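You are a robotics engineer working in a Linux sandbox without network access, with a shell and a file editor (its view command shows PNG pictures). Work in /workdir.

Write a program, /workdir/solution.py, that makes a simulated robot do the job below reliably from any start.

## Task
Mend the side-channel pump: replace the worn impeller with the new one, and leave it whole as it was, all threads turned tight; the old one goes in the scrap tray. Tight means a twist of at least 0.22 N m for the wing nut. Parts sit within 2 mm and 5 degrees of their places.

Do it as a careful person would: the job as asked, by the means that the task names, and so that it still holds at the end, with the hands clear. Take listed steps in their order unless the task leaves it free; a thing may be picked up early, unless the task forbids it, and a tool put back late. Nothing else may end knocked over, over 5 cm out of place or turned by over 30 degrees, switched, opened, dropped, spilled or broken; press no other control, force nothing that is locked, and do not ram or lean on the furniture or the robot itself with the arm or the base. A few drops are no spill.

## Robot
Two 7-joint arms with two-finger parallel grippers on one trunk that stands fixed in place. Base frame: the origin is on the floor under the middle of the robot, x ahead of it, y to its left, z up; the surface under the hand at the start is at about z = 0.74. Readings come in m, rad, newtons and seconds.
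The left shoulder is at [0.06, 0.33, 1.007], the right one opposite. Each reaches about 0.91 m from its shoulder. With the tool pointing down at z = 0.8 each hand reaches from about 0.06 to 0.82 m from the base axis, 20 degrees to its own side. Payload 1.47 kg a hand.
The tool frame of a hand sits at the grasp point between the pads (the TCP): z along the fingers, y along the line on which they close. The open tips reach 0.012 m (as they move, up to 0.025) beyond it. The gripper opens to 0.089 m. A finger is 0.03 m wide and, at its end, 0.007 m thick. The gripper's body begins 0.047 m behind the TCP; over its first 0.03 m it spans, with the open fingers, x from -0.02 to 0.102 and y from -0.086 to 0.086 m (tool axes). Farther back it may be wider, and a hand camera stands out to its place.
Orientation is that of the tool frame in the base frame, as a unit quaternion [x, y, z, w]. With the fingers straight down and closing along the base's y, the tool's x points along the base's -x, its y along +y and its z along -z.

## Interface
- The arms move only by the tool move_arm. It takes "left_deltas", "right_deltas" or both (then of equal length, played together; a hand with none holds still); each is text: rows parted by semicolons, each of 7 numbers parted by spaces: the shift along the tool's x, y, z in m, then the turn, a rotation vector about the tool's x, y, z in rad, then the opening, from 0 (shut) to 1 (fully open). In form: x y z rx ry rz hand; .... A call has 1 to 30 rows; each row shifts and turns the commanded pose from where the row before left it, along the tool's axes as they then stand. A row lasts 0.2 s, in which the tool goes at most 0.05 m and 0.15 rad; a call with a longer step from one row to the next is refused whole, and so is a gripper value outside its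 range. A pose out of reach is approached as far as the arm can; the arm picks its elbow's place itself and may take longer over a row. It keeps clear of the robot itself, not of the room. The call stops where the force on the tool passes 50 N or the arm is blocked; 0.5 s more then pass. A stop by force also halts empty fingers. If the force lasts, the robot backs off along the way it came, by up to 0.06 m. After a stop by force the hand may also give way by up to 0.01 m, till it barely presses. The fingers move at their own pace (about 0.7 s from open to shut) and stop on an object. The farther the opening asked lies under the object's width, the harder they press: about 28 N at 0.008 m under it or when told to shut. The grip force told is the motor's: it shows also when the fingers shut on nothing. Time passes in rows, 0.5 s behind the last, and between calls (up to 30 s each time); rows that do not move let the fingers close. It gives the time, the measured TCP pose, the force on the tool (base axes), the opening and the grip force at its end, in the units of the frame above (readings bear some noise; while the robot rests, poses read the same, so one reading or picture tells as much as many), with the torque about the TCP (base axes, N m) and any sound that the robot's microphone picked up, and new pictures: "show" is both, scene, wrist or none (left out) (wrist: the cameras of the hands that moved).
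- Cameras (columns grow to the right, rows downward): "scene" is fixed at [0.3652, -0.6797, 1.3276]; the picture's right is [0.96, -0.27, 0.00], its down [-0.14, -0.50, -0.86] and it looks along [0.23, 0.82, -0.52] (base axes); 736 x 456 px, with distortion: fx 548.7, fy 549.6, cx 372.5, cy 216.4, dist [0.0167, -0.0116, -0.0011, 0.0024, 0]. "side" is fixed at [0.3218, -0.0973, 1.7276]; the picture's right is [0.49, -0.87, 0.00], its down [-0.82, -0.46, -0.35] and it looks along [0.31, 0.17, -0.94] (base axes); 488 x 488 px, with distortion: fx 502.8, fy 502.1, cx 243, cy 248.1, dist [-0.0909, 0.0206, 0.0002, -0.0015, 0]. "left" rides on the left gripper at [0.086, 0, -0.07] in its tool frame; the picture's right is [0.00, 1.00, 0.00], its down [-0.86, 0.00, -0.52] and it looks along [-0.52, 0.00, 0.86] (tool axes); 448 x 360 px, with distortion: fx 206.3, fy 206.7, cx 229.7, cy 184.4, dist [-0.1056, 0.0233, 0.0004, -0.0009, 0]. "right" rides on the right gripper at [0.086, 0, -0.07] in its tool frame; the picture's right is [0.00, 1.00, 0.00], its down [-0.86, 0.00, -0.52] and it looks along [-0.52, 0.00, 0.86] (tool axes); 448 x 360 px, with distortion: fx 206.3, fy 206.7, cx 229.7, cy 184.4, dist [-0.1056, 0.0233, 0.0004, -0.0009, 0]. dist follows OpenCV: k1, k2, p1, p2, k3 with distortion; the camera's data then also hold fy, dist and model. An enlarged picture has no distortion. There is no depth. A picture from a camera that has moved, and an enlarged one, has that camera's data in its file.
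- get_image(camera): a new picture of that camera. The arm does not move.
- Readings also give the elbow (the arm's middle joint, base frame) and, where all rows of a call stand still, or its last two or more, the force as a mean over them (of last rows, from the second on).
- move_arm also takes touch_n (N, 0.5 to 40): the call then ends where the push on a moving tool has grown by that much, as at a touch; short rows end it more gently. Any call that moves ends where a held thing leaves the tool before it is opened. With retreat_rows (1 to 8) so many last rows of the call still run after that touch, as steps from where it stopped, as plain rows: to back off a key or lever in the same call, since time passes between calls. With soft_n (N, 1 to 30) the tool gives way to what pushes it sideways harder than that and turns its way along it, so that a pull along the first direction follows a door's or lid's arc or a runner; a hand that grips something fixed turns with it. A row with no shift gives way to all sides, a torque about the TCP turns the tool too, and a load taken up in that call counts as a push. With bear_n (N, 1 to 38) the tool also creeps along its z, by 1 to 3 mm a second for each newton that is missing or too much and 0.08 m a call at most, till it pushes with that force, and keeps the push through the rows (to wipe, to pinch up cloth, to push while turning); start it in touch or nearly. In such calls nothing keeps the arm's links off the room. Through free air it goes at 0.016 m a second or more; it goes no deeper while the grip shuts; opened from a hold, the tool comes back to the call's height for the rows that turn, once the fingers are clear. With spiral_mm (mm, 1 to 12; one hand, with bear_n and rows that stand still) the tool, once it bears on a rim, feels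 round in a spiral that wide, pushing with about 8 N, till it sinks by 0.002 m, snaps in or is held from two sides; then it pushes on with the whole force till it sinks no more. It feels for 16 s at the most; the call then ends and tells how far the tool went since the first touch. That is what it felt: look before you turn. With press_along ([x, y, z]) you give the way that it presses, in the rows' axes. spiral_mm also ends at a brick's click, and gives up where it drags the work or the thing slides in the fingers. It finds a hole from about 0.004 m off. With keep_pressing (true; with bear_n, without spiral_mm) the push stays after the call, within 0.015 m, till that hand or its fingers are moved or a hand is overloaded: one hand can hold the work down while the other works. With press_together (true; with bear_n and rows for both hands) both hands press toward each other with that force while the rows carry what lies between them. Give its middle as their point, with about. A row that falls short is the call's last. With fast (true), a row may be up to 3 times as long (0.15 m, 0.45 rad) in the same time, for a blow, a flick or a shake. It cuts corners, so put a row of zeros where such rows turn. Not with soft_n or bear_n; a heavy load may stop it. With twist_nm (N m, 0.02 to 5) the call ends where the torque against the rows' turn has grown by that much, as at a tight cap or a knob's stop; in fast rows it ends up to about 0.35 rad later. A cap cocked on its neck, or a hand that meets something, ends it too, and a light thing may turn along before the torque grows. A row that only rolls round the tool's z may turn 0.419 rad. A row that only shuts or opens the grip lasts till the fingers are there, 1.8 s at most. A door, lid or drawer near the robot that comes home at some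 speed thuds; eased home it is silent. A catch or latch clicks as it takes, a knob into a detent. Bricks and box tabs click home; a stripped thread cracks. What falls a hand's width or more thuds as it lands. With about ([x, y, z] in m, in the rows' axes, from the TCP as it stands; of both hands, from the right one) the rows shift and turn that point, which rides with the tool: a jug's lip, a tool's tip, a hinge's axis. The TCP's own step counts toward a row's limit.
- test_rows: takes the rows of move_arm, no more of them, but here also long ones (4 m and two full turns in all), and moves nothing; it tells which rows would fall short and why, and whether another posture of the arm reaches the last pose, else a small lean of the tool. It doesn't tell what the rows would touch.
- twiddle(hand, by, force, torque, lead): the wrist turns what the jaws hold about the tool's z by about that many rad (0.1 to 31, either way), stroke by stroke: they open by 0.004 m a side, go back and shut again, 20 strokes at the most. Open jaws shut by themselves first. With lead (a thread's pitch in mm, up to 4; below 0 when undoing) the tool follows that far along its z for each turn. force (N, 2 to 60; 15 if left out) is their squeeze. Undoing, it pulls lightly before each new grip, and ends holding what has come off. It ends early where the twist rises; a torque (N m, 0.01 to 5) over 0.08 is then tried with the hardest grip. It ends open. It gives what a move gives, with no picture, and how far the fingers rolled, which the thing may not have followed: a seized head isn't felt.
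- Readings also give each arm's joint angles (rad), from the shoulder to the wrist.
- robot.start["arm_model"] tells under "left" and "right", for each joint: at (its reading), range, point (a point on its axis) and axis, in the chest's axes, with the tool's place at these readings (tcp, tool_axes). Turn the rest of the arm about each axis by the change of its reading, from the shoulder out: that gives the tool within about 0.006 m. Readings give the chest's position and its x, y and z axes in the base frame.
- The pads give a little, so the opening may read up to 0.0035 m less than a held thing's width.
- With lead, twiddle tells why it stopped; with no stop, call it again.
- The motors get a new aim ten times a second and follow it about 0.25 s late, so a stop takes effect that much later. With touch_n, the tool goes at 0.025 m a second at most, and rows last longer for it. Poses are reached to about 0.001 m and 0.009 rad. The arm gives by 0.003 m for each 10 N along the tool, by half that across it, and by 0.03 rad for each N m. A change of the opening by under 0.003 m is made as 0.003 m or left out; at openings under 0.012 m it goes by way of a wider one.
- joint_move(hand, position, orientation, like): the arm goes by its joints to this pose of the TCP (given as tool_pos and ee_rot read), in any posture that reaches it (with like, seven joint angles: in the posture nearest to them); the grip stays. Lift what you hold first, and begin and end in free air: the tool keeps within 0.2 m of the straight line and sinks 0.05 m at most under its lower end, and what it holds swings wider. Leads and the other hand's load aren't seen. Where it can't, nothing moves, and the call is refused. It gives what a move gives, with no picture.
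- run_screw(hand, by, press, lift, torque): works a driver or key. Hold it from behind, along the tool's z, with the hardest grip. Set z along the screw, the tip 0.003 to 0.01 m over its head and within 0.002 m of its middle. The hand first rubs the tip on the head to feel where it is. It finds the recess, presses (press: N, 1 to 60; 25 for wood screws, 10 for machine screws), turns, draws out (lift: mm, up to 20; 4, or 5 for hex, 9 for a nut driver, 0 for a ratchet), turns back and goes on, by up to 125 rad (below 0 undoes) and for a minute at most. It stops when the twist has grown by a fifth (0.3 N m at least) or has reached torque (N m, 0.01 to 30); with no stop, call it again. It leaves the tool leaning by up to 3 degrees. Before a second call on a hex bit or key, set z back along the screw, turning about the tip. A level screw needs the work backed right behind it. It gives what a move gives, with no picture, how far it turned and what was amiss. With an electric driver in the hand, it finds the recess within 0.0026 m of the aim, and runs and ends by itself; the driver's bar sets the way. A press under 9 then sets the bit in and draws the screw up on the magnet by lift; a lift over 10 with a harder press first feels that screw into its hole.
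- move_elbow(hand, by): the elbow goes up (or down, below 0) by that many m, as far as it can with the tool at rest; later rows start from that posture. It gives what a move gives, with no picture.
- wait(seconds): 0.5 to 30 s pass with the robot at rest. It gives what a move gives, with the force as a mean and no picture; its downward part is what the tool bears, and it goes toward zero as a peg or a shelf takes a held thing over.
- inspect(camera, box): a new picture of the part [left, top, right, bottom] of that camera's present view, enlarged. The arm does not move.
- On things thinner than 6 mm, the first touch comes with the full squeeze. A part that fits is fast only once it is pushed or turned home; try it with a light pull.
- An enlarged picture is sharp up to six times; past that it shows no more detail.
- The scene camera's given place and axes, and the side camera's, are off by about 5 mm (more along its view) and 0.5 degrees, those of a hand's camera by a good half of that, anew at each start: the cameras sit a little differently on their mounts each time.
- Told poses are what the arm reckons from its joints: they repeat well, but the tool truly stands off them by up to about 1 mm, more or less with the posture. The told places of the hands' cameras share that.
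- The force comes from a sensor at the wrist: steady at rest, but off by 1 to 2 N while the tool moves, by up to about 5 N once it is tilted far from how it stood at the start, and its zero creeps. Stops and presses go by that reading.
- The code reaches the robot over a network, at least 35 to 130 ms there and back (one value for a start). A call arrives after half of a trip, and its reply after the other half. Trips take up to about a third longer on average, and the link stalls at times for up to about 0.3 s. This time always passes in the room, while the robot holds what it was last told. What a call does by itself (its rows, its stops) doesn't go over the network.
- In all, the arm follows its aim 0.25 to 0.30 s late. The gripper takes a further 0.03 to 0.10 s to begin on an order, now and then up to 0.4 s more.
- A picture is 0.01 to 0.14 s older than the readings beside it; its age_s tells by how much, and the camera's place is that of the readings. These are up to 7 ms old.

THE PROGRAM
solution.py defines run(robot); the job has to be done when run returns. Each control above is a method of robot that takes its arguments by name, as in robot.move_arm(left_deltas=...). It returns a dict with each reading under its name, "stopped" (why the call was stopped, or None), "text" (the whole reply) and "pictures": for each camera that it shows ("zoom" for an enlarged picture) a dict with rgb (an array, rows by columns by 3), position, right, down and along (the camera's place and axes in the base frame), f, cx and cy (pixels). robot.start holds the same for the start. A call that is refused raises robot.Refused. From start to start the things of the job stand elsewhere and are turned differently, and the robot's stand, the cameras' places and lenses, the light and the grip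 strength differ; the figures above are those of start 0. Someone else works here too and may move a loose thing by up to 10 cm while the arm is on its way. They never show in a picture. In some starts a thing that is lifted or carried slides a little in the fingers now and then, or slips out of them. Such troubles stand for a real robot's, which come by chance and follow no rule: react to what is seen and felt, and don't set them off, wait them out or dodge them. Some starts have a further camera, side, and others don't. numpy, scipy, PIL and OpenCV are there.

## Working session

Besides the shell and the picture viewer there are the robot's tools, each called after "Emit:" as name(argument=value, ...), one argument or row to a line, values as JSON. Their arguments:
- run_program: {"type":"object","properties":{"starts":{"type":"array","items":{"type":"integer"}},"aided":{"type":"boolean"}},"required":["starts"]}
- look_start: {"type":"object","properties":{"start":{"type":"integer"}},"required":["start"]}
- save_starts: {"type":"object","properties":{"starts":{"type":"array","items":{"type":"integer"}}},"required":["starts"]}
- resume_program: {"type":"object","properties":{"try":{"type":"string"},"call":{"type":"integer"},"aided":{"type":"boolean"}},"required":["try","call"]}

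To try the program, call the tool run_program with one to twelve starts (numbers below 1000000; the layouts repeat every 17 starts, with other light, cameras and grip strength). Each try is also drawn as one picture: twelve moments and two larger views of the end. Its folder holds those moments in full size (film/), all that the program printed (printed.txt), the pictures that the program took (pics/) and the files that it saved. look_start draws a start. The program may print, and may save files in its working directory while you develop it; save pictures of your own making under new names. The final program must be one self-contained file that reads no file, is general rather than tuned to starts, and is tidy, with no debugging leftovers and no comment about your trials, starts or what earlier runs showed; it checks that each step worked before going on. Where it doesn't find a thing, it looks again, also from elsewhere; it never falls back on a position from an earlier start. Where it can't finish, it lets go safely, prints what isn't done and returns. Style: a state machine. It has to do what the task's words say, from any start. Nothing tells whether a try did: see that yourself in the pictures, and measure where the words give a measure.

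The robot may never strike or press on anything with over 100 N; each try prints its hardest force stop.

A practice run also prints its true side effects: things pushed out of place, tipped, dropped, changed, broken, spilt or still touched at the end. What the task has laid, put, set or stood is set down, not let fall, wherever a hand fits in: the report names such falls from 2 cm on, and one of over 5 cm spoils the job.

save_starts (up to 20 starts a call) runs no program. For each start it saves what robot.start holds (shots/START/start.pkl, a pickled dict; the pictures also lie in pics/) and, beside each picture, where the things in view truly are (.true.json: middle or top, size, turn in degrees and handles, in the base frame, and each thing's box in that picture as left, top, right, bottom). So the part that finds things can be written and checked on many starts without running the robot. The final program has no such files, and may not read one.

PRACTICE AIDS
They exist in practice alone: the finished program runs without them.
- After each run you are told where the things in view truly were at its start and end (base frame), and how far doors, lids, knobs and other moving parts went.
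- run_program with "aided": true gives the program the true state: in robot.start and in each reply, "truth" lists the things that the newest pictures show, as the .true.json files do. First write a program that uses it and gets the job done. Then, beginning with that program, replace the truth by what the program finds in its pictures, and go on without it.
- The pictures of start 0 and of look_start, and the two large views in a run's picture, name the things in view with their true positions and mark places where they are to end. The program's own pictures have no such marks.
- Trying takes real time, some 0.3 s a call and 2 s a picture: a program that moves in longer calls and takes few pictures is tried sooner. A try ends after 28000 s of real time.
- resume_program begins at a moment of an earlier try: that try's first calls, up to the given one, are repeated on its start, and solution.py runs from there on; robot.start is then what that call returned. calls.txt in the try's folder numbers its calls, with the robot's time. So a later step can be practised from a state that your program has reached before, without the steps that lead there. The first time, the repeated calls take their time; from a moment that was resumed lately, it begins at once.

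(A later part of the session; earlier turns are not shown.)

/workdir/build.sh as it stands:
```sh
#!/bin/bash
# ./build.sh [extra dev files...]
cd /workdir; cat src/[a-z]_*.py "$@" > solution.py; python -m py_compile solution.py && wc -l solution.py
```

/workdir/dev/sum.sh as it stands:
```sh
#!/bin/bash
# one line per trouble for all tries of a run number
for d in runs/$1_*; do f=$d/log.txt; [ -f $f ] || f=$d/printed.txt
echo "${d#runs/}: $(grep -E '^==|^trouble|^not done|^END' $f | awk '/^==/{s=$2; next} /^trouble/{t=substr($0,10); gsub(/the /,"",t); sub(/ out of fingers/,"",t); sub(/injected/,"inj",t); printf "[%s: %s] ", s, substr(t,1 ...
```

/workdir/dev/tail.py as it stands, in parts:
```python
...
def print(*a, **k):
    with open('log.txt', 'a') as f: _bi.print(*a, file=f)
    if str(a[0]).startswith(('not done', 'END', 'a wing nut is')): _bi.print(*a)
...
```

Emit:
run_program(
  starts=[401,402,403,404,405,406,407,408,409,410,411,412],
)

```text
start 401: the program ran to its end; ended at 711 s after 394 calls; force stops 0; side effects: none; picture: runs/027_start401/film.png
truly, at the start (base frame, m): new impeller middle [0.603, -0.005, 0.754], turned -163.0 degrees; port plate middle [0.62, 0.15, 0.793], turned -90.0 degrees; pump cover middle [0.62, 0.15, 0.808], turned -90.0 degrees; wing nut middle [0.62, 0.212, 0.818], turned -90.0 degrees; wing nut middle [0.62, 0.088, 0.818], turned -90.0 degrees; worn impeller middle [0.62, 0.15, 0.784], turned -90.0 degrees; scrap tray top [0.64, -0.2, 0.744], turned 90.0 degrees; scrap tray middle [0.64, -0.2, 0.757], turned -90.0 degrees
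truly, at the end (base frame, m): new impeller middle [0.62, 0.15, 0.784], turned -150.0 degrees; port plate middle [0.62, 0.151, 0.793], turned -90.0 degrees; pump cover middle [0.621, 0.15, 0.808], turned -90.0 degrees; wing nut middle [0.62, 0.212, 0.818], turned 149.0 degrees; wing nut middle [0.62, 0.088, 0.818], turned -41.0 degrees; worn impeller middle [0.641, -0.202, 0.758], turned -155.0 degrees; scrap tray top [0.64, -0.2, 0.744], turned 90.0 degrees; scrap tray middle [0.64, -0.2, 0.757], turned -90.0 degrees; carton of drain cocks middle [0.975, -0.47, 0.77], turned -95.0 degrees
done: find the pump, the tray and the new impeller
done: measure the pump and the hand's camera
done: take the wing nuts off
done: take the cover off
done: take the port plate off
done: put the worn impeller in the scrap tray
done: put the new impeller on the shaft
trouble: the port plate slipped out of the fingers
done: put the port plate back
done: put the cover back
done: screw the wing nuts on
a wing nut is tight at 0.53 N m
a wing nut is tight at 0.49 N m
done: tighten the wing nuts

start 402: the program ran to its end; ended at 687 s after 386 calls; force stops 0; side effects: none; picture: runs/027_start402/film.png
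truly, at the start (base frame, m): new impeller middle [0.619, 0.237, 0.754], turned -33.0 degrees; port plate middle [0.67, 0.1, 0.793], turned -90.0 degrees; pump cover middle [0.67, 0.1, 0.808], turned -90.0 degrees; wing nut middle [0.67, 0.162, 0.818], turned -90.0 degrees; wing nut middle [0.67, 0.038, 0.818], turned -90.0 degrees; worn impeller middle [0.67, 0.1, 0.784], turned -90.0 degrees; scrap tray top [0.69, -0.25, 0.744], turned 90.0 degrees; scrap tray middle [0.69, -0.25, 0.757], turned -90.0 degrees
truly, at the end (base frame, m): new impeller middle [0.67, 0.1, 0.784], turned -30.0 degrees; port plate middle [0.67, 0.1, 0.793], turned -90.0 degrees; pump cover middle [0.67, 0.1, 0.808], turned -90.0 degrees; wing nut middle [0.67, 0.162, 0.818], turned 156.0 degrees; wing nut middle [0.67, 0.038, 0.818], turned -39.0 degrees; worn impeller middle [0.689, -0.251, 0.758], turned -129.0 degrees; scrap tray top [0.69, -0.25, 0.744], turned 90.0 degrees; scrap tray middle [0.69, -0.25, 0.757], turned -90.0 degrees
done: find the pump, the tray and the new impeller
done: measure the pump and the hand's camera
done: take the wing nuts off
done: take the cover off
done: take the port plate off
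done: put the worn impeller in the scrap tray
done: put the new impeller on the shaft
done: put the port plate back
done: put the cover back
done: screw the wing nuts on
a wing nut is tight at 0.56 N m
a wing nut is tight at 0.45 N m
done: tighten the wing nuts

start 403: the program ran to its end; ended at 691 s after 384 calls; force stops 0; side effects: none; picture: runs/027_start403/film.png
truly, at the start (base frame, m): new impeller middle [0.648, 0.023, 0.754], turned -74.0 degrees; port plate middle [0.62, 0.15, 0.793], turned -90.0 degrees; pump cover middle [0.62, 0.15, 0.808], turned -90.0 degrees; wing nut middle [0.62, 0.212, 0.818], turned -90.0 degrees; wing nut middle [0.62, 0.088, 0.818], turned -90.0 degrees; worn impeller middle [0.62, 0.15, 0.784], turned -90.0 degrees; scrap tray top [0.64, -0.2, 0.744], turned 90.0 degrees; scrap tray middle [0.64, -0.2, 0.757], turned -90.0 degrees
truly, at the end (base frame, m): new impeller middle [0.62, 0.15, 0.784], turned -90.0 degrees; port plate middle [0.62, 0.15, 0.793], turned -90.0 degrees; pump cover middle [0.62, 0.15, 0.808], turned -90.0 degrees; wing nut middle [0.62, 0.212, 0.818], turned 159.0 degrees; wing nut middle [0.62, 0.088, 0.818], turned -38.0 degrees; worn impeller middle [0.642, -0.196, 0.758], turned -145.0 degrees; scrap tray top [0.64, -0.2, 0.744], turned 90.0 degrees; scrap tray middle [0.64, -0.2, 0.757], turned -90.0 degrees; leaflet middle [0.832, 0.26, 0.873], turned -88.0 degrees; carton of drain cocks middle [0.975, -0.47, 0.77], turned -95.0 degrees
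done: find the pump, the tray and the new impeller
done: measure the pump and the hand's camera
done: take the wing nuts off
done: take the cover off
done: take the port plate off
done: put the worn impeller in the scrap tray
done: put the new impeller on the shaft
done: put the port plate back
done: put the cover back
done: screw the wing nuts on
a wing nut is tight at 0.58 N m
a wing nut is tight at 0.45 N m
done: tighten the wing nuts

start 404: the program ran to its end; ended at 730 s after 383 calls; force stops 0; side effects: none; picture: runs/027_start404/film.png
truly, at the start (base frame, m): new impeller middle [0.504, 0.106, 0.754], turned 136.0 degrees; port plate middle [0.62, 0.25, 0.793], turned -90.0 degrees; pump cover middle [0.62, 0.25, 0.808], turned -90.0 degrees; wing nut middle [0.62, 0.312, 0.818], turned -90.0 degrees; wing nut middle [0.62, 0.188, 0.818], turned -90.0 degrees; worn impeller middle [0.62, 0.25, 0.784], turned -90.0 degrees; scrap tray top [0.64, -0.1, 0.744], turned 90.0 degrees; scrap tray middle [0.64, -0.1, 0.757], turned -90.0 degrees
truly, at the end (base frame, m): new impeller middle [0.62, 0.25, 0.784], turned 150.0 degrees; port plate middle [0.62, 0.25, 0.793], turned -90.0 degrees; pump cover middle [0.62, 0.25, 0.808], turned -90.0 degrees; wing nut middle [0.62, 0.312, 0.818], turned 169.0 degrees; wing nut middle [0.62, 0.188, 0.818], turned -30.0 degrees; worn impeller middle [0.641, -0.1, 0.758], turned -135.0 degrees; scrap tray top [0.64, -0.1, 0.744], turned 90.0 degrees; leaflet middle [0.849, 0.275, 0.873], turned -103.0 degrees; scrap tray middle [0.64, -0.1, 0.757], turned -90.0 degrees
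done: find the pump, the tray and the new impeller
done: measure the pump and the hand's camera
trouble: a wing nut doesn't turn freely
done: take the wing nuts off
done: take the cover off
done: take the port plate off
done: put the worn impeller in the scrap tray
done: put the new impeller on the shaft
done: put the port plate back
done: put the cover back
done: screw the wing nuts on
a wing nut is tight at 0.57 N m
a wing nut is tight at 0.54 N m
done: tighten the wing nuts

start 405: the program ran to its end; ended at 695 s after 376 calls; force stops 0; side effects: none; picture: runs/027_start405/film.png
truly, at the start (base frame, m): new impeller middle [0.609, 0.062, 0.754], turned -98.0 degrees; port plate middle [0.72, 0.2, 0.793], turned -90.0 degrees; pump cover middle [0.72, 0.2, 0.808], turned -90.0 degrees; wing nut middle [0.72, 0.262, 0.818], turned -90.0 degrees; wing nut middle [0.72, 0.138, 0.818], turned -90.0 degrees; worn impeller middle [0.72, 0.2, 0.784], turned -90.0 degrees; scrap tray top [0.74, -0.15, 0.744], turned 90.0 degrees; scrap tray middle [0.74, -0.15, 0.757], turned -90.0 degrees
truly, at the end (base frame, m): new impeller middle [0.72, 0.201, 0.784], turned -90.0 degrees; port plate middle [0.72, 0.2, 0.793], turned -90.0 degrees; pump cover middle [0.72, 0.201, 0.808], turned -90.0 degrees; wing nut middle [0.72, 0.262, 0.818], turned 165.0 degrees; wing nut middle [0.72, 0.138, 0.818], turned -35.0 degrees; worn impeller middle [0.74, -0.151, 0.758], turned -141.0 degrees; scrap tray top [0.74, -0.15, 0.744], turned 90.0 degrees; leaflet middle [0.943, 0.313, 0.873], turned -97.0 degrees; scrap tray middle [0.74, -0.15, 0.757], turned -90.0 degrees
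done: find the pump, the tray and the new impeller
done: measure the pump and the hand's camera
done: take the wing nuts off
done: take the cover off
done: take the port plate off
done: put the worn impeller in the scrap tray
done: put the new impeller on the shaft
done: put the port plate back
done: put the cover back
done: screw the wing nuts on
a wing nut is tight at 0.59 N m
a wing nut is tight at 0.48 N m
done: tighten the wing nuts

start 406: the program ran to its end; ended at 748 s after 416 calls; force stops 0; side effects: none; picture: runs/027_start406/film.png
truly, at the start (base frame, m): new impeller middle [0.71, -0.015, 0.754], turned -85.0 degrees; port plate middle [0.62, 0.15, 0.793], turned -90.0 degrees; pump cover middle [0.62, 0.15, 0.808], turned -90.0 degrees; wing nut middle [0.62, 0.212, 0.818], turned -90.0 degrees; wing nut middle [0.62, 0.088, 0.818], turned -90.0 degrees; worn impeller middle [0.62, 0.15, 0.784], turned -90.0 degrees; scrap tray top [0.64, -0.2, 0.744], turned 90.0 degrees; scrap tray middle [0.64, -0.2, 0.757], turned -90.0 degrees
truly, at the end (base frame, m): new impeller middle [0.62, 0.15, 0.784], turned -90.0 degrees; port plate middle [0.62, 0.15, 0.793], turned -90.0 degrees; pump cover middle [0.62, 0.15, 0.808], turned -90.0 degrees; wing nut middle [0.62, 0.212, 0.818], turned 158.0 degrees; wing nut middle [0.62, 0.088, 0.818], turned -41.0 degrees; worn impeller middle [0.637, -0.199, 0.758], turned -155.0 degrees; scrap tray top [0.64, -0.2, 0.744], turned 90.0 degrees; scrap tray middle [0.64, -0.2, 0.757], turned -90.0 degrees; carton of drain cocks middle [0.975, -0.47, 0.77], turned -95.0 degrees
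done: find the pump, the tray and the new impeller
done: measure the pump and the hand's camera
done: take the wing nuts off
done: take the cover off
done: take the port plate off
done: put the worn impeller in the scrap tray
trouble: the fingers didn't close on the new impeller
done: put the new impeller on the shaft
done: put the port plate back
done: put the cover back
done: screw the wing nuts on
a wing nut is tight at 0.54 N m
a wing nut is tight at 0.43 N m
done: tighten the wing nuts

start 407: the program ran to its end; ended at 817 s after 458 calls; force stops 0; side effects: none; picture: runs/027_start407/film.png
truly, at the start (base frame, m): new impeller middle [0.478, 0.011, 0.754], turned 66.0 degrees; port plate middle [0.62, 0.05, 0.793], turned -90.0 degrees; pump cover middle [0.62, 0.05, 0.808], turned -90.0 degrees; wing nut middle [0.62, 0.112, 0.818], turned -90.0 degrees; wing nut middle [0.62, -0.012, 0.818], turned -90.0 degrees; worn impeller middle [0.62, 0.05, 0.784], turned -90.0 degrees; scrap tray top [0.635, -0.16, 0.744], turned 0.0 degrees
truly, at the end (base frame, m): new impeller middle [0.62, 0.05, 0.784], turned 90.0 degrees; port plate middle [0.621, 0.05, 0.793], turned -90.0 degrees; pump cover middle [0.62, 0.05, 0.808], turned -90.0 degrees; wing nut middle [0.62, 0.112, 0.818], turned 148.0 degrees; wing nut middle [0.62, -0.012, 0.818], turned -47.0 degrees; worn impeller middle [0.634, -0.159, 0.758], turned -130.0 degrees; scrap tray top [0.635, -0.16, 0.744], turned 0.0 degrees; scrap tray middle [0.635, -0.16, 0.757], turned 180.0 degrees
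done: find the pump, the tray and the new impeller
done: measure the pump and the hand's camera
done: take the wing nuts off
done: take the cover off
done: take the port plate off
done: put the worn impeller in the scrap tray
done: put the new impeller on the shaft
done: put the port plate back
done: put the cover back
trouble: the fingers didn't close on the wing nut
trouble: the wing nut slipped out of the fingers
trouble: the wing nut slipped out of the fingers
done: screw the wing nuts on
a wing nut is tight at 0.70 N m
a wing nut is tight at 0.66 N m
done: tighten the wing nuts

start 408: the program ran to its end; ended at 688 s after 376 calls; force stops 0; side effects: none; picture: runs/027_start408/film.png
truly, at the start (base frame, m): new impeller middle [0.596, -0.045, 0.754], turned -140.0 degrees; port plate middle [0.62, 0.15, 0.793], turned -90.0 degrees; pump cover middle [0.62, 0.15, 0.808], turned -90.0 degrees; wing nut middle [0.62, 0.212, 0.818], turned -90.0 degrees; wing nut middle [0.62, 0.088, 0.818], turned -90.0 degrees; worn impeller middle [0.62, 0.15, 0.784], turned -90.0 degrees; scrap tray top [0.64, -0.2, 0.744], turned 90.0 degrees; scrap tray middle [0.64, -0.2, 0.757], turned -90.0 degrees; leaflet middle [0.865, 0.191, 0.873], turned -88.0 degrees
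truly, at the end (base frame, m): new impeller middle [0.62, 0.15, 0.784], turned -151.0 degrees; port plate middle [0.62, 0.151, 0.793], turned -90.0 degrees; pump cover middle [0.621, 0.15, 0.808], turned -90.0 degrees; wing nut middle [0.62, 0.212, 0.818], turned 158.0 degrees; wing nut middle [0.62, 0.088, 0.818], turned -42.0 degrees; worn impeller middle [0.638, -0.201, 0.758], turned -146.0 degrees; scrap tray top [0.64, -0.2, 0.744], turned 90.0 degrees; scrap tray middle [0.64, -0.2, 0.757], turned -90.0 degrees; leaflet middle [0.865, 0.191, 0.873], turned -88.0 degrees; carton of drain cocks middle [0.975, -0.47, 0.77], turned -95.0 degrees
done: find the pump, the tray and the new impeller
done: measure the pump and the hand's camera
done: take the wing nuts off
done: take the cover off
done: take the port plate off
done: put the worn impeller in the scrap tray
done: put the new impeller on the shaft
done: put the port plate back
done: put the cover back
done: screw the wing nuts on
a wing nut is tight at 0.48 N m
a wing nut is tight at 0.47 N m
done: tighten the wing nuts

start 409: the program ran to its end; ended at 744 s after 397 calls; force stops 0; side effects: none; picture: runs/027_start409/film.png
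truly, at the start (base frame, m): new impeller middle [0.611, -0.13, 0.754], turned 169.0 degrees; port plate middle [0.67, 0.05, 0.793], turned -90.0 degrees; pump cover middle [0.67, 0.05, 0.808], turned -90.0 degrees; wing nut middle [0.67, 0.112, 0.818], turned -90.0 degrees; wing nut middle [0.67, -0.012, 0.818], turned -90.0 degrees; worn impeller middle [0.67, 0.05, 0.784], turned -90.0 degrees; scrap tray top [0.69, -0.3, 0.744], turned 90.0 degrees; scrap tray middle [0.69, -0.3, 0.757], turned -90.0 degrees
truly, at the end (base frame, m): new impeller middle [0.67, 0.05, 0.784], turned 151.0 degrees; port plate middle [0.67, 0.05, 0.793], turned -90.0 degrees; pump cover middle [0.67, 0.05, 0.808], turned -90.0 degrees; wing nut middle [0.67, 0.112, 0.818], turned 153.0 degrees; wing nut middle [0.67, -0.012, 0.818], turned -43.0 degrees; worn impeller middle [0.689, -0.3, 0.758], turned -135.0 degrees; scrap tray top [0.69, -0.3, 0.744], turned 90.0 degrees; scrap tray middle [0.69, -0.3, 0.757], turned -90.0 degrees
done: find the pump, the tray and the new impeller
done: measure the pump and the hand's camera
done: take the wing nuts off
done: take the cover off
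done: take the port plate off
done: put the worn impeller in the scrap tray
done: put the new impeller on the shaft
done: put the port plate back
done: put the cover back
done: screw the wing nuts on
a wing nut is tight at 0.58 N m
a wing nut is tight at 0.43 N m
done: tighten the wing nuts

start 410: the program ran to its end; ended at 757 s after 413 calls; force stops 0; side effects: none; picture: runs/027_start410/film.png
truly, at the start (base frame, m): new impeller middle [0.723, 0.116, 0.754], turned -70.0 degrees; port plate middle [0.62, 0.15, 0.793], turned -90.0 degrees; pump cover middle [0.62, 0.15, 0.808], turned -90.0 degrees; wing nut middle [0.62, 0.212, 0.818], turned -90.0 degrees; wing nut middle [0.62, 0.088, 0.818], turned -90.0 degrees; worn impeller middle [0.62, 0.15, 0.784], turned -90.0 degrees; scrap tray top [0.64, -0.2, 0.744], turned 90.0 degrees; scrap tray middle [0.64, -0.2, 0.757], turned -90.0 degrees
truly, at the end (base frame, m): new impeller middle [0.62, 0.15, 0.784], turned -89.0 degrees; port plate middle [0.62, 0.151, 0.793], turned -90.0 degrees; pump cover middle [0.62, 0.15, 0.808], turned -90.0 degrees; wing nut middle [0.62, 0.212, 0.818], turned 156.0 degrees; wing nut middle [0.62, 0.088, 0.818], turned -30.0 degrees; worn impeller middle [0.638, -0.204, 0.758], turned -146.0 degrees; scrap tray top [0.64, -0.2, 0.744], turned 90.0 degrees; scrap tray middle [0.64, -0.2, 0.757], turned -90.0 degrees; carton of drain cocks middle [0.975, -0.47, 0.77], turned -95.0 degrees
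done: find the pump, the tray and the new impeller
done: measure the pump and the hand's camera
done: take the wing nuts off
done: take the cover off
done: take the port plate off
trouble: the worn impeller slipped out of the fingers
done: put the worn impeller in the scrap tray
done: put the new impeller on the shaft
trouble: the port plate slipped out of the fingers
done: put the port plate back
done: put the cover back
done: screw the wing nuts on
a wing nut is tight at 0.49 N m
a wing nut is tight at 0.56 N m
done: tighten the wing nuts

start 411: the program ran to its end; ended at 711 s after 387 calls; force stops 0; side effects: none; picture: runs/027_start411/film.png
truly, at the start (base frame, m): new impeller middle [0.446, -0.013, 0.754], turned 156.0 degrees; port plate middle [0.62, 0.15, 0.793], turned -90.0 degrees; pump cover middle [0.62, 0.15, 0.808], turned -90.0 degrees; wing nut middle [0.62, 0.212, 0.818], turned -90.0 degrees; wing nut middle [0.62, 0.088, 0.818], turned -90.0 degrees; worn impeller middle [0.62, 0.15, 0.784], turned -90.0 degrees; scrap tray top [0.64, -0.2, 0.744], turned 90.0 degrees; scrap tray middle [0.64, -0.2, 0.757], turned -90.0 degrees
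truly, at the end (base frame, m): new impeller middle [0.62, 0.15, 0.784], turned 150.0 degrees; port plate middle [0.62, 0.15, 0.793], turned -90.0 degrees; pump cover middle [0.62, 0.15, 0.808], turned -90.0 degrees; wing nut middle [0.62, 0.212, 0.818], turned 159.0 degrees; wing nut middle [0.62, 0.088, 0.818], turned -38.0 degrees; worn impeller middle [0.64, -0.199, 0.758], turned -130.0 degrees; scrap tray top [0.64, -0.2, 0.744], turned 90.0 degrees; scrap tray middle [0.64, -0.2, 0.757], turned -90.0 degrees; leaflet middle [0.845, 0.164, 0.873], turned -91.0 degrees; carton of drain cocks middle [0.975, -0.47, 0.77], turned -95.0 degrees
done: find the pump, the tray and the new impeller
done: measure the pump and the hand's camera
done: take the wing nuts off
done: take the cover off
done: take the port plate off
done: put the worn impeller in the scrap tray
done: put the new impeller on the shaft
done: put the port plate back
done: put the cover back
done: screw the wing nuts on
a wing nut is tight at 0.58 N m
a wing nut is tight at 0.48 N m
done: tighten the wing nuts

start 412: the program ran to its end; ended at 909 s after 434 calls; force stops 0; side effects: none; picture: runs/027_start412/film.png
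truly, at the start (base frame, m): new impeller middle [0.639, 0.12, 0.754], turned -59.0 degrees; port plate middle [0.72, 0.25, 0.793], turned -90.0 degrees; pump cover middle [0.72, 0.25, 0.808], turned -90.0 degrees; wing nut middle [0.72, 0.312, 0.818], turned -90.0 degrees; wing nut middle [0.72, 0.188, 0.818], turned -90.0 degrees; worn impeller middle [0.72, 0.25, 0.784], turned -90.0 degrees; scrap tray top [0.74, -0.1, 0.744], turned 90.0 degrees
truly, at the end (base frame, m): new impeller middle [0.72, 0.25, 0.784], turned -31.0 degrees; port plate middle [0.72, 0.25, 0.793], turned -90.0 degrees; pump cover middle [0.72, 0.25, 0.808], turned -90.0 degrees; wing nut middle [0.72, 0.312, 0.818], turned 171.0 degrees; wing nut middle [0.72, 0.188, 0.818], turned 153.0 degrees; worn impeller middle [0.739, -0.097, 0.758], turned -136.0 degrees; scrap tray top [0.74, -0.1, 0.744], turned 90.0 degrees
done: find the pump, the tray and the new impeller
done: measure the pump and the hand's camera
trouble: the wing nut slipped out of the fingers
done: take the wing nuts off
done: take the cover off
done: take the port plate off
done: put the worn impeller in the scrap tray
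done: put the new impeller on the shaft
done: put the port plate back
done: put the cover back
done: screw the wing nuts on
a wing nut is tight at 0.61 N m
a wing nut is tight at 0.64 N m
done: tighten the wing nuts
```

View /workdir/runs/027_start407/film.png

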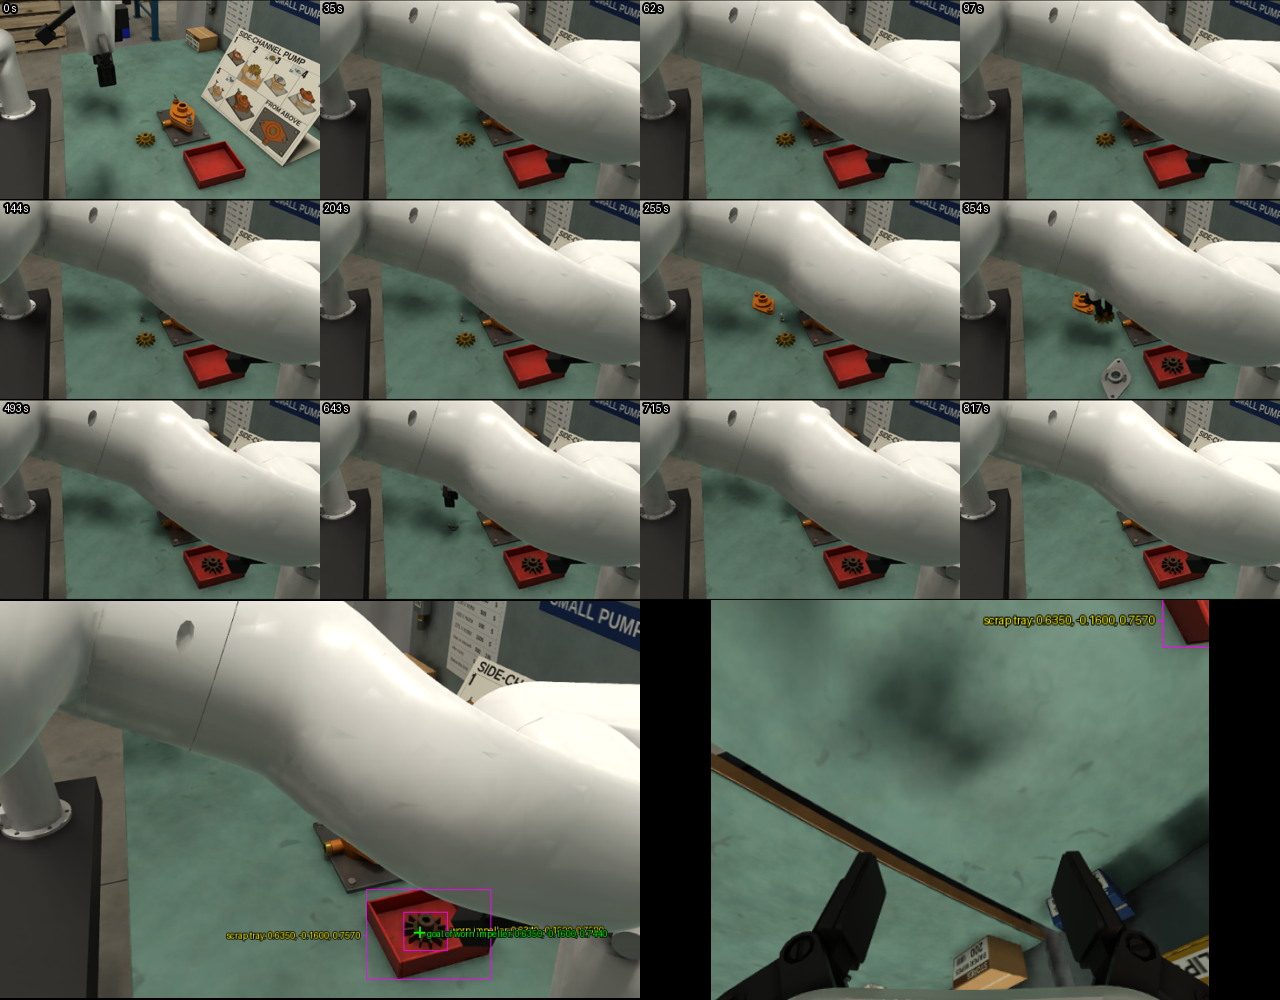

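```bash
cd /workdir; ls runs/027_start404 runs/027_start404/pics | head -30; sed -n 1,60p runs/027_start404/calls.txt | cut -c1-260
```

```text
runs/027_start404:
calls.txt
film
film.png
pics
printed.txt
solution.py

runs/027_start404/pics:
000_left.json
000_left.png
000_right.json
000_right.png
000_scene.json
000_scene.png
000_side.json
000_side.png
006_zoom.json
006_zoom.png
007_zoom.json
007_zoom.png
008_zoom.json
008_zoom.png
009_zoom.json
009_zoom.png
013_zoom.json
013_zoom.png
017_zoom.json
017_zoom.png
020_zoom.json
1 2.9 s joint_move
2 9.4 s joint_move
3 10.4 s move_arm
4 11.5 s wait
5 11.7 s inspect
6 11.9 s inspect
7 13.0 s inspect
8 17.7 s inspect
9 19.6 s move_arm
10 20.8 s wait
11 20.9 s inspect
12 24.2 s move_arm
13 25.3 s wait
14 25.4 s inspect
15 27.8 s move_arm
16 28.9 s wait
17 29.1 s inspect
18 31.7 s move_arm
19 32.9 s wait
20 33.0 s inspect
21 34.3 s move_arm
22 35.4 s wait
23 35.6 s inspect
24 37.2 s move_arm
25 38.1 s move_arm
26 39.2 s wait
27 39.3 s inspect
28 41.0 s move_arm
29 42.0 s move_arm
30 43.1 s wait
31 43.2 s inspect
32 44.5 s move_arm
33 45.6 s wait
34 45.8 s inspect
35 47.5 s move_arm
36 48.6 s move_arm
37 49.7 s wait
38 49.9 s inspect
39 52.9 s move_arm
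40 54.0 s wait
41 54.3 s inspect
42 57.8 s move_arm
43 59.2 s move_arm
44 62.3 s move_arm
45 65.6 s move_arm
46 67.9 s move_arm
47 69.2 s move_arm
48 70.1 s move_arm
49 71.7 s move_arm
50 72.6 s move_arm
51 73.8 s wait
52 74.0 s inspect
53 76.1 s move_arm
54 77.4 s move_arm
55 80.5 s move_arm
56 83.7 s move_arm
57 87.5 s move_arm
58 90.4 s move_arm
59 93.5 s move_arm
60 96.8 s move_arm
```

```bash
cd /workdir; cp solution.py tmp/solution_run027.py; rm -rf tmp/src_ctx8a; cp -r src tmp/src_ctx8a; ./build.sh dev/tail.py
```

```text
1783 solution.py
```

Emit:
run_program(
  starts=[404,407],
  aided=true,
)

```text
start 404: the program ran to its end; ended at 721 s after 383 calls; force stops 0; side effects: none; picture: runs/028_start404/film.png
truly, at the start (base frame, m): new impeller middle [0.504, 0.106, 0.754], turned 136.0 degrees; port plate middle [0.62, 0.25, 0.793], turned -90.0 degrees; pump cover middle [0.62, 0.25, 0.808], turned -90.0 degrees; wing nut middle [0.62, 0.312, 0.818], turned -90.0 degrees; wing nut middle [0.62, 0.188, 0.818], turned -90.0 degrees; worn impeller middle [0.62, 0.25, 0.784], turned -90.0 degrees; scrap tray top [0.64, -0.1, 0.744], turned 90.0 degrees; scrap tray middle [0.64, -0.1, 0.757], turned -90.0 degrees
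truly, at the end (base frame, m): new impeller middle [0.62, 0.25, 0.784], turned 150.0 degrees; port plate middle [0.621, 0.25, 0.793], turned -90.0 degrees; pump cover middle [0.62, 0.25, 0.808], turned -90.0 degrees; wing nut middle [0.62, 0.312, 0.818], turned 173.0 degrees; wing nut middle [0.62, 0.188, 0.818], turned -28.0 degrees; worn impeller middle [0.639, -0.101, 0.758], turned -136.0 degrees; scrap tray top [0.64, -0.1, 0.744], turned 90.0 degrees; leaflet middle [0.849, 0.275, 0.873], turned -103.0 degrees; scrap tray middle [0.64, -0.1, 0.757], turned -90.0 degrees
a wing nut is tight at 0.60 N m
a wing nut is tight at 0.45 N m
END 383 720.5 real 1115

start 407: the program ran to its end; ended at 732 s after 400 calls; force stops 0; side effects: none; picture: runs/028_start407/film.png
truly, at the start (base frame, m): new impeller middle [0.478, 0.011, 0.754], turned 66.0 degrees; port plate middle [0.62, 0.05, 0.793], turned -90.0 degrees; pump cover middle [0.62, 0.05, 0.808], turned -90.0 degrees; wing nut middle [0.62, 0.112, 0.818], turned -90.0 degrees; wing nut middle [0.62, -0.012, 0.818], turned -90.0 degrees; worn impeller middle [0.62, 0.05, 0.784], turned -90.0 degrees; scrap tray top [0.635, -0.16, 0.744], turned 0.0 degrees
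truly, at the end (base frame, m): new impeller middle [0.62, 0.05, 0.784], turned 89.0 degrees; port plate middle [0.62, 0.05, 0.793], turned -90.0 degrees; pump cover middle [0.621, 0.05, 0.808], turned -90.0 degrees; wing nut middle [0.62, 0.112, 0.818], turned -30.0 degrees; wing nut middle [0.62, -0.012, 0.818], turned -46.0 degrees; worn impeller middle [0.635, -0.158, 0.758], turned -138.0 degrees; scrap tray top [0.635, -0.16, 0.744], turned 0.0 degrees; scrap tray middle [0.635, -0.16, 0.757], turned 180.0 degrees
a wing nut is tight at 0.50 N m
a wing nut is tight at 0.44 N m
END 400 731.6 real 1125
```

```bash
cd /workdir; dev/sum.sh 028; awk '/== undo_nuts/{c++} c>=1 && c<=2' runs/028_start404/log.txt | cut -c1-200 | head -60
```

```text
028_start404: END 383 720.5 real 1115 
028_start407: [scrap_worn: fingers didn't close on worn impeller] END 400 731.6 real 1125 
== undo_nuts call 38 t=48.9 real 70
    #39 52.3 l travel<hover n2 p[618.2 186.6 876.9] u325.1 l0.1 F[0.3 0.  0. ] Tz-0.02 w88.8 e68 j[ 0.8  0.5 -0.6] 
   view 14 #41 left see_on_stud<take_nut_off j[ 0.79  0.53 -0.65  1.71  0.36  1.02  2.3 ]
     match v14 NUT_SHAPE [618.9 187.8 808. ] y89.7 t0.0 = 0.77
    #42 57.4 l reach_for<stroke n11 p[618.8 187.  877. ] u103.7 l0.0 F[-0.2  0.3  0. ] Tz-0.01 w46.8 e0 j[0.2 0.4 0. ] 
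    #43 58.6 l reach_for<stroke n3 p[618.9 187.9 845. ] u103.9 l0.0 F[ 0.1  0.1 -0.1] Tz-0.01 w46.8 e0 j[0.2 0.5 0. ] 
    #44 61.7 l stroke<take_nut_off n10 p[619.5 187.3 846.9] u284.5 l0.4 F[ 1.8 -1.8  0. ] Tz-0.05 w4.1 e61 j[ 0.7  0.5 -0.5] 
    #45 64.6 l reach_for<stroke n9 p[618.7 187.8 847. ] u104.2 l0.2 F[-0.2  0.  -0.3] Tz0.0 w46.3 e1 j[0.2 0.5 0. ] 
    #46 68.2 l stroke<take_nut_off n10 p[619.7 187.2 836.6] u284.7 l0.0 F[ 2.3 -1.3 -0.2] Tz-0.04 w16.8 e63 j[ 0.7  0.6 -0.5] 
    #47 71.2 l reach_for<stroke n9 p[618.8 187.8 837.1] u104.1 l0.5 F[-0.1  0.4 -0.4] Tz-0.01 w46.8 e4 j[0.2 0.5 0. ] 
    #48 74.3 l stroke<take_nut_off n10 p[619.5 187.7 837.6] u285.1 l0.4 F[ 0.3 -0.4  0.1] Tz0.0 w16.8 e65 j[ 0.7  0.6 -0.6] 
    #49 77.3 l reach_for<stroke n9 p[619.5 187.9 836.9] u104.7 l0.3 F[0.2 0.3 0. ] Tz-0.01 w46.8 e1 j[ 0.3  0.5 -0. ] 
    #50 80.4 l stroke<take_nut_off n10 p[619.7 187.3 838.6] u285.6 l0.2 F[ 2.1 -1.  -0.1] Tz0.01 w16.8 e64 j[ 0.7  0.6 -0.6] 
    #51 83.2 l reach_for<stroke n9 p[618.7 187.6 839. ] u105.3 l0.3 F[-0.1 -0.2  0.2] Tz-0.01 w46.8 e1 j[0.2 0.5 0. ] 
    #52 86.4 l stroke<take_nut_off n10 p[619.7 187.3 837.5] u286.1 l0.2 F[ 2.6 -1.9  0.1] Tz0.01 w16.8 e64 j[ 0.7  0.6 -0.6] 
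    #53 89.2 l reach_for<stroke n9 p[618.7 187.8 837.6] u105.4 l0.5 F[-0.2  0.   0.1] Tz-0.02 w46.8 e2 j[0.2 0.5 0. ] 
    #54 92.4 l stroke<take_nut_off n10 p[619.7 187.5 840.1] u286.4 l0.5 F[ 2.2 -1.7 -0.2] Tz-0.01 w16.8 e61 j[ 0.7  0.6 -0.5] 
    #55 95.2 l reach_for<stroke n9 p[619.1 188.2 840.4] u106.0 l0.2 F[ 0.2  0.3 -0.2] Tz0.0 w46.8 e2 j[ 0.3  0.5 -0. ] 
    #56 98.3 l stroke<take_nut_off n10 p[619.5 187.3 840. ] u286.7 l0.4 F[ 2.5 -1.1 -0.1] Tz-0.02 w16.8 e64 j[ 0.7  0.6 -0.6] 
    #57 101.2 l reach_for<stroke n9 p[618.8 187.3 840.4] u106.8 l0.3 F[0.  0.6 0. ] Tz-0.01 w46.8 e1 j[0.3 0.5 0. ] 
    #58 104.3 l stroke<take_nut_off n10 p[619.7 187.1 840.5] u287.0 l0.2 F[ 2.1 -1.8 -0.2] Tz-0.04 w16.8 e62 j[ 0.7  0.6 -0.5] 
    #59 107.2 l reach_for<stroke n9 p[618.4 187.5 840. ] u106.4 l0.2 F[ 0.2 -0.1  0.2] Tz0.0 w46.8 e3 j[0.2 0.5 0. ] 
    #60 110.2 l stroke<take_nut_off n10 p[619.7 186.8 840.9] u287.7 l0.3 F[-0.4 -2.9  0.2] Tz-0.03 w16.8 e61 j[ 0.7  0.6 -0.5] 
    #61 113.1 l reach_for<stroke n9 p[619.5 188.5 841.5] u107.2 l0.2 F[ 0.2 -0.1  0.1] Tz-0.01 w46.8 e1 j[ 0.3  0.5 -0. ] 
    #62 116.1 l stroke<take_nut_off n10 p[619.5 187.  842.3] u287.7 l0.4 F[ 2.  -1.3 -0.1] Tz-0.04 w16.8 e62 j[ 0.7  0.6 -0.5] 
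    #63 117.4 l shift<comes_off n3 p[619.5 186.9 842.4] u287.7 l0.3 F[ 5.53 -2.13 -6.72] Tz0.0 w16.8 e62 j[ 0.7  0.6 -0.5] 
    #64 118.3 l comes_off<take_nut_off n1 p[619.6 186.9 842.3] u287.7 l0.3 F[ 2.  -1.5 -0.2] Tz0.03 w16.8 e61 j[ 0.7  0.6 -0.5] 
    #65 121.2 l reach_for<stroke n9 p[618.3 187.6 842.2] u107.2 l0.2 F[0.1 0.1 0. ] Tz-0.01 w46.8 e2 j[0.2 0.5 0. ] 
    #66 124.3 l stroke<take_nut_off n10 p[619.8 187.  841.8] u288.0 l0.4 F[ 1.3 -2.6 -0.1] Tz-0.04 w16.8 e61 j[ 0.7  0.6 -0.5] 
    #67 125.6 l shift<comes_off n3 p[619.8 187.  841.8] u288.0 l0.4 F[ 4.05 -3.16 -5.08] Tz-0.01 w16.8 e61 j[ 0.7  0.6 -0.5] 
    #68 126.4 l comes_off<take_nut_off n1 p[619.8 187.  841.8] u288.0 l0.4 F[ 1.5 -2.6 -0.2] Tz0.0 w16.8 e61 j[ 0.7  0.6 -0.5] 
    #69 129.3 l reach_for<stroke n9 p[619.7 188.1 842.2] u107.6 l0.3 F[0.1 0.3 0.1] Tz0.0 w46.8 e1 j[0.2 0.5 0. ] 
    #70 132.4 l stroke<take_nut_off n10 p[619.  187.8 843.8] u288.1 l0.5 F[ 2.7  1.8 -0.2] Tz-0.01 w16.8 e64 j[ 0.7  0.6 -0.6] 
    #71 133.6 l shift<comes_off n3 p[618.4 187.4 847.2] u288.1 l0.4 F[ 0.01 -0.03 -0.28] Tz0.0 w16.8 e63 j[ 0.7  0.5 -0.6] 
    #72 134.6 l travel<set_down n1 p[618.7 187.5 876.7] u288.1 l0.3 F[ 0.  -0.2 -0.4] Tz-0.02 w16.8 e59 j[ 0.7  0.5 -0.6] 
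    #73 136.6 l travel<set_down n6 p[479.7 255.1 877.3] u288.0 l0.1 F[ 0.3 -0.1 -0.1] Tz0.0 w16.8 e5 j[ 0.9 -0.  -0.7] 
    #74 138.0 l set_down<park n4 p[480.2 255.2 809.1] u288.0 l0.1 F[-0.1  0.1 -0.3] Tz0.0 w16.8 e29 j[ 0.8  0.2 -0.7] 
    #75 140.7 l set_down<park n10 p[480.4 255.  768.4] u288.6 l0.0 F[ 0.1  0.1 -0.1] Tz-0.01 w16.8 e51 j[ 0.8  0.3 -0.6] STOP
    #76 141.8 l set_jaws<release n1 p[480.4 254.9 768.3] u288.6 l0.1 F[0.04 0.05 0.01] Tz-0.02 w36.7 e51 j[ 0.8  0.3 -0.6] 
== undo_nuts call 76 t=141.8 real 210
    #77 143.1 l travel<hover n3 p[480.4 255.7 876.2] u288.2 l0.2 F[-0.1  0.  -0.3] Tz-0.01 w36.7 e4 j[ 0.9 -0.  -0.7] 
    #78 144.9 l travel<hover n6 p[619.6 311.8 876.8] u325.0 l0.4 F[-0.2  0.  -0.1] Tz-0.01 w88.3 e75 j[ 0.7  0.5 -0.7] 
   view 15 #80 left see_on_stud<take_nut_off j[ 0.66  0.5  -0.74  1.78  0.4   1.01  2.27]
     match v15 NUT_SHAPE [618.9 311.3 808. ] y89.7 t0.0 = 0.77
    #81 149.9 l reach_for<stroke n12 p[619.6 311.3 877.5] u91.8 l0.2 F[0.1 0.1 0. ] Tz-0.01 w46.8 e9 j[ 0.1  0.4 -0.1] 
    #82 151.2 l reach_for<stroke n3 p[618.5 311.8 845.5] u91.7 l0.1 F[0.1 0.1 0.4] Tz-0.01 w46.8 e9 j[ 0.1  0.4 -0.1] 
    #83 154.4 l stroke<take_nut_off n10 p[619.7 312.  846.5] u271.7 l0.1 F[1.8 1.9 0.2] Tz-0.03 w4.1 e68 j[ 0.6  0.5 -0.6] 
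    #84 157.3 l reach_for<stroke n9 p[619.4 311.1 847. ] u91.4 l0.2 F[ 0.1  0.6 -0.4] Tz-0.01 w46.8 e7 j[ 0.1  0.4 -0.1] 
    #85 161.0 l stroke<take_nut_off n10 p[619.6 312.6 836.4] u271.9 l0.5 F[ 3.1  0.9 -0.2] Tz-0.04 w16.8 e74 j[ 0.6  0.5 -0.6] 
    #86 163.9 l reach_for<stroke n9 p[618.4 311.3 836.4] u92.1 l0.2 F[ 0.1  0.  -0.3] Tz0.0 w46.8 e8 j[ 0.1  0.4 -0.1] 
    #87 166.9 l stroke<take_nut_off n10 p[619.6 311.9 837.5] u272.2 l0.2 F[2.6 1.2 0. ] Tz-0.01 w16.8 e70 j[ 0.6  0.5 -0.6] 
    #88 170.0 l reach_for<stroke n9 p[618.9 311.  837.4] u91.9 l0.0 F[0.1 0.1 0.1] Tz-0.01 w46.8 e10 j[ 0.1  0.4 -0.1] 
    #89 173.3 l stroke<take_nut_off n10 p[619.7 311.5 838. ] u272.5 l0.4 F[2.6 1.2 0.2] Tz-0.04 w16.8 e70 j[ 0.6  0.5 -0.6] 
    #90 176.2 l reach_for<stroke n9 p[619.2 311.1 838.4] u92.4 l0.3 F[0.3 0.3 0.1] Tz0.0 w46.8 e7 j[ 0.1  0.4 -0.1] 
    #91 179.3 l stroke<take_nut_off n10 p[619.6 311.5 838.5] u272.7 l0.6 F[2.3 1.  0.1] Tz0.0 w16.8 e72 j[ 0.6  0.5 -0.6] 
    #92 182.2 l reach_for<stroke n9 p[619.3 311.  838.7] u92.4 l0.2 F[-0.1  0.   0.1] Tz-0.01 w46.8 e9 j[ 0.1  0.4 -0.1] 
    #93 185.2 l stroke<take_nut_off n10 p[619.6 311.1 839.5] u272.6 l0.4 F[ 3.8 -0.3 -0.1] Tz-0.03 w16.8 e73 j[ 0.6  0.5 -0.7] 
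    #94 188.1 l reach_for<stroke n9 p[618.9 312.3 840.1] u92.5 l0.1 F[0.6 0.4 0.2] Tz0.0 w46.8 e10 j[ 0.1  0.4 -0.1] 
    #95 191.2 l stroke<take_nut_off n10 p[619.6 312.  839.7] u272.8 l0.5 F[4.5 1.2 0. ] Tz-0.04 w16.8 e69 j[ 0.6  0.5 -0.6] 
    #96 194.4 l reach_for<stroke n9 p[618.6 310.8 839.8] u92.8 l0.3 F[ 0.  -0.2  0.3] Tz0.0 w46.8 e8 j[ 0.1  0.4 -0.1] 
```

```bash
cd /workdir; grep -n "trouble" -B14 -A6 runs/028_start407/log.txt | cut -c1-220 | head -90
```

```text
177-    #156 300.2 l travel<rest n3 p[420.6 104.3 876.2] u325.0 l0.3 F[ 0.4  0.  -0.3] Tz0.0 w43.6 e14 j[ 1.7 -0.1 -1.1] 
178-    #157 302.8 l travel<rest n10 p[579.7 479.8 969.2] u324.9 l0.5 F[0.4 0.1 0.1] Tz0.01 w43.6 e87 j[ 2.  -0.4 -2.1] 
179-      * 158 joint_move left [-0.18  0.24 -0.12  1.73  0.04  1.18  2.5 ]
180-    #159 309.4 r travel<hover n14 p[420.3 105.  875.5] u34.9 l0.5 F[-0.1  0.7  0.2] Tz-0.01 w88.8 e63 j[0.3 0.5 0.6] 
181-   view 20 #162 right look<close_views j[ 0.34  0.49  0.64  1.77 -0.35  1.   -2.3 ]
182-   view 21 #162 right close_views<sight j[ 0.34  0.49  0.64  1.77 -0.35  1.   -2.3 ]
183-     recog v21 worn impeller [421.  106.  740.3] y-66.7 t0.2 = 0.58 (m 0.58)
184-   SIGHT worn impeller True [421.1 106.1 740. ] y-6.7 t0.0 mid [421.1 106.1 754. ] low 740.0 [([0.42, 0.105, 0.754], -97.0, 0)]
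185-   GRIP worn impeller right w24 pitch -0 det 0.0 play 20 slant 0 wind 37 lean 0 gap 20.0
186-    #163 317.1 r travel<take n1 p[421.  106.  876.9] u37.3 l0.1 F[0.1 0.  0.2] Tz-0.01 w43.6 e64 j[0.3 0.5 0.6] 
187-    #164 321.7 r take<bring n20 p[421.5 106.1 781. ] u37.4 l0.2 F[-0.4 -0.1  0.2] Tz-0.01 w43.6 e76 j[0.4 0.7 0.6] 
188-    #165 323.5 r set_jaws<take n1 p[421.5 106.4 781.5] u36.7 l0.2 F[-0.14  0.01  0.24] Tz0.0 w0.0 e77 j[0.4 0.6 0.6] 
189-    #166 324.7 r set_jaws<take n1 p[421.5 106.4 781.5] u36.7 l0.2 F[-0.22 -0.04  0.24] Tz0.0 w43.6 e77 j[0.4 0.6 0.6] 
190-    #167 325.9 r take<bring n3 p[420.9 105.7 876.1] u37.4 l0.1 F[ 0.  -0.2  0.1] Tz0.0 w43.6 e65 j[0.3 0.5 0.6] 
191:trouble: the fingers didn't close on the worn impeller
192-== scrap_worn call 167 t=325.9 real 479
193-    #168 326.8 r travel<hover n1 p[421.4 106.9 877.9] u35.1 l0.1 F[ 0.  -0.1  0.2] Tz0.0 w88.8 e66 j[0.3 0.5 0.7] 
194-   view 22 #170 right close_views<sight j[ 0.33  0.5   0.65  1.75 -0.35  1.01 -2.3 ]
195-     recog v22 worn impeller [399.8 118.4 733.4] y24.1 t2.5 = 0.00 (m 0.09)
196-   SIGHT worn impeller False [([0.361, 0.092, 0.754], -99.0, 0)]
197-    #171 333.8 r travel<hover n3 p[420.7 105.5 969.8] u35.2 l0.0 F[-0.1 -0.1  0.1] Tz-0.02 w88.8 e54 j[0.3 0.4 0.7] 
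```

```bash
cd /workdir; cat > solution.py <<'E'
def run(robot):
    print(robot.start["text"])
    robot.inspect(camera="left", box=[130, 100, 330, 300])
E
sed -n 40,50p runs/027_start404/calls.txt; ls runs/027_start407/pics | grep png | tail -40 | tr '\n' ' '; sed -n 255,345p runs/027_start407/calls.txt | tr '\n' ';'
```

```text
40 54.0 s wait
41 54.3 s inspect
42 57.8 s move_arm
43 59.2 s move_arm
44 62.3 s move_arm
45 65.6 s move_arm
46 67.9 s move_arm
47 69.2 s move_arm
48 70.1 s move_arm
49 71.7 s move_arm
50 72.6 s move_arm
164_zoom.png 179_zoom.png 195_zoom.png 196_zoom.png 204_zoom.png 212_zoom.png 215_zoom.png 220_zoom.png 223_zoom.png 231_zoom.png 238_zoom.png 241_zoom.png 249_zoom.png 258_zoom.png 262_zoom.png 269_zoom.png 281_zoom.png 284_zoom.png 292_zoom.png 296_zoom.png 297_zoom.png 300_zoom.png 307_zoom.png 342_zoom.png 352_zoom.png 355_zoom.png 356_zoom.png 359_zoom.png 363_zoom.png 374_zoom.png 377_zoom.png 378_zoom.png 381_zoom.png 385_zoom.png 402_zoom.png 411_zoom.png 442_zoom.png 472_zoom.png 475_zoom.png 510_zoom.png 255 443.6 s inspect;256 445.4 s move_arm;257 446.5 s wait;258 446.5 s inspect;259 448.8 s move_arm;260 453.8 s move_arm;261 455.0 s move_arm;262 456.4 s move_arm;263 459.1 s move_arm;264 460.1 s wait;265 460.2 s inspect;266 461.3 s move_arm;267 462.1 s move_arm;268 462.9 s move_arm;269 463.7 s move_arm;270 464.5 s move_arm;271 466.0 s move_arm;272 471.8 s move_arm;273 473.1 s move_arm;274 473.9 s move_arm;275 477.1 s move_arm;276 480.8 s move_arm;277 483.7 s move_arm;278 486.8 s move_arm;279 490.0 s move_arm;280 493.2 s move_arm;281 496.2 s move_arm;282 499.2 s move_arm;283 502.4 s move_arm;284 505.5 s move_arm;285 508.7 s move_arm;286 511.7 s move_arm;287 515.0 s move_arm;288 518.0 s move_arm;289 521.2 s move_arm;290 524.3 s move_arm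;291 527.1 s move_arm;292 530.1 s move_arm;293 531.7 s move_arm;294 532.7 s move_arm;295 534.6 s move_arm;296 535.6 s wait;297 535.7 s inspect;298 539.0 s move_arm;299 539.8 s move_arm;300 544.9 s move_arm;301 546.1 s move_arm;302 547.6 s move_arm;303 548.8 s move_arm;304 550.6 s move_arm;305 551.6 s wait;306 551.7 s inspect;307 557.1 s move_arm;308 558.2 s wait;309 558.2 s inspect;310 558.4 s inspect;311 566.0 s move_arm;312 567.1 s wait;313 567.1 s inspect;314 568.9 s move_arm;315 569.7 s move_arm;316 570.8 s wait;317 570.9 s inspect;318 572.8 s move_arm;319 574.6 s move_arm;320 580.0 s move_arm;321 581.4 s move_arm;322 583.0 s move_arm;323 584.2 s move_arm;324 585.4 s move_arm;325 588.3 s move_arm;326 589.3 s wait;327 589.4 s inspect;328 594.7 s move_arm;329 595.8 s wait;330 595.9 s inspect;331 596.0 s inspect;332 603.8 s move_arm;333 604.9 s wait;334 605.0 s inspect;335 607.0 s move_arm;336 607.8 s move_arm;337 608.8 s wait;338 608.9 s inspect;339 610.8 s move_arm;340 616.0 s move_arm;341 617.8 s move_arm;342 619.3 s move_arm;343 621.7 s move_arm;344 624.6 s move_arm;345 625.5 s move_elbow;
```

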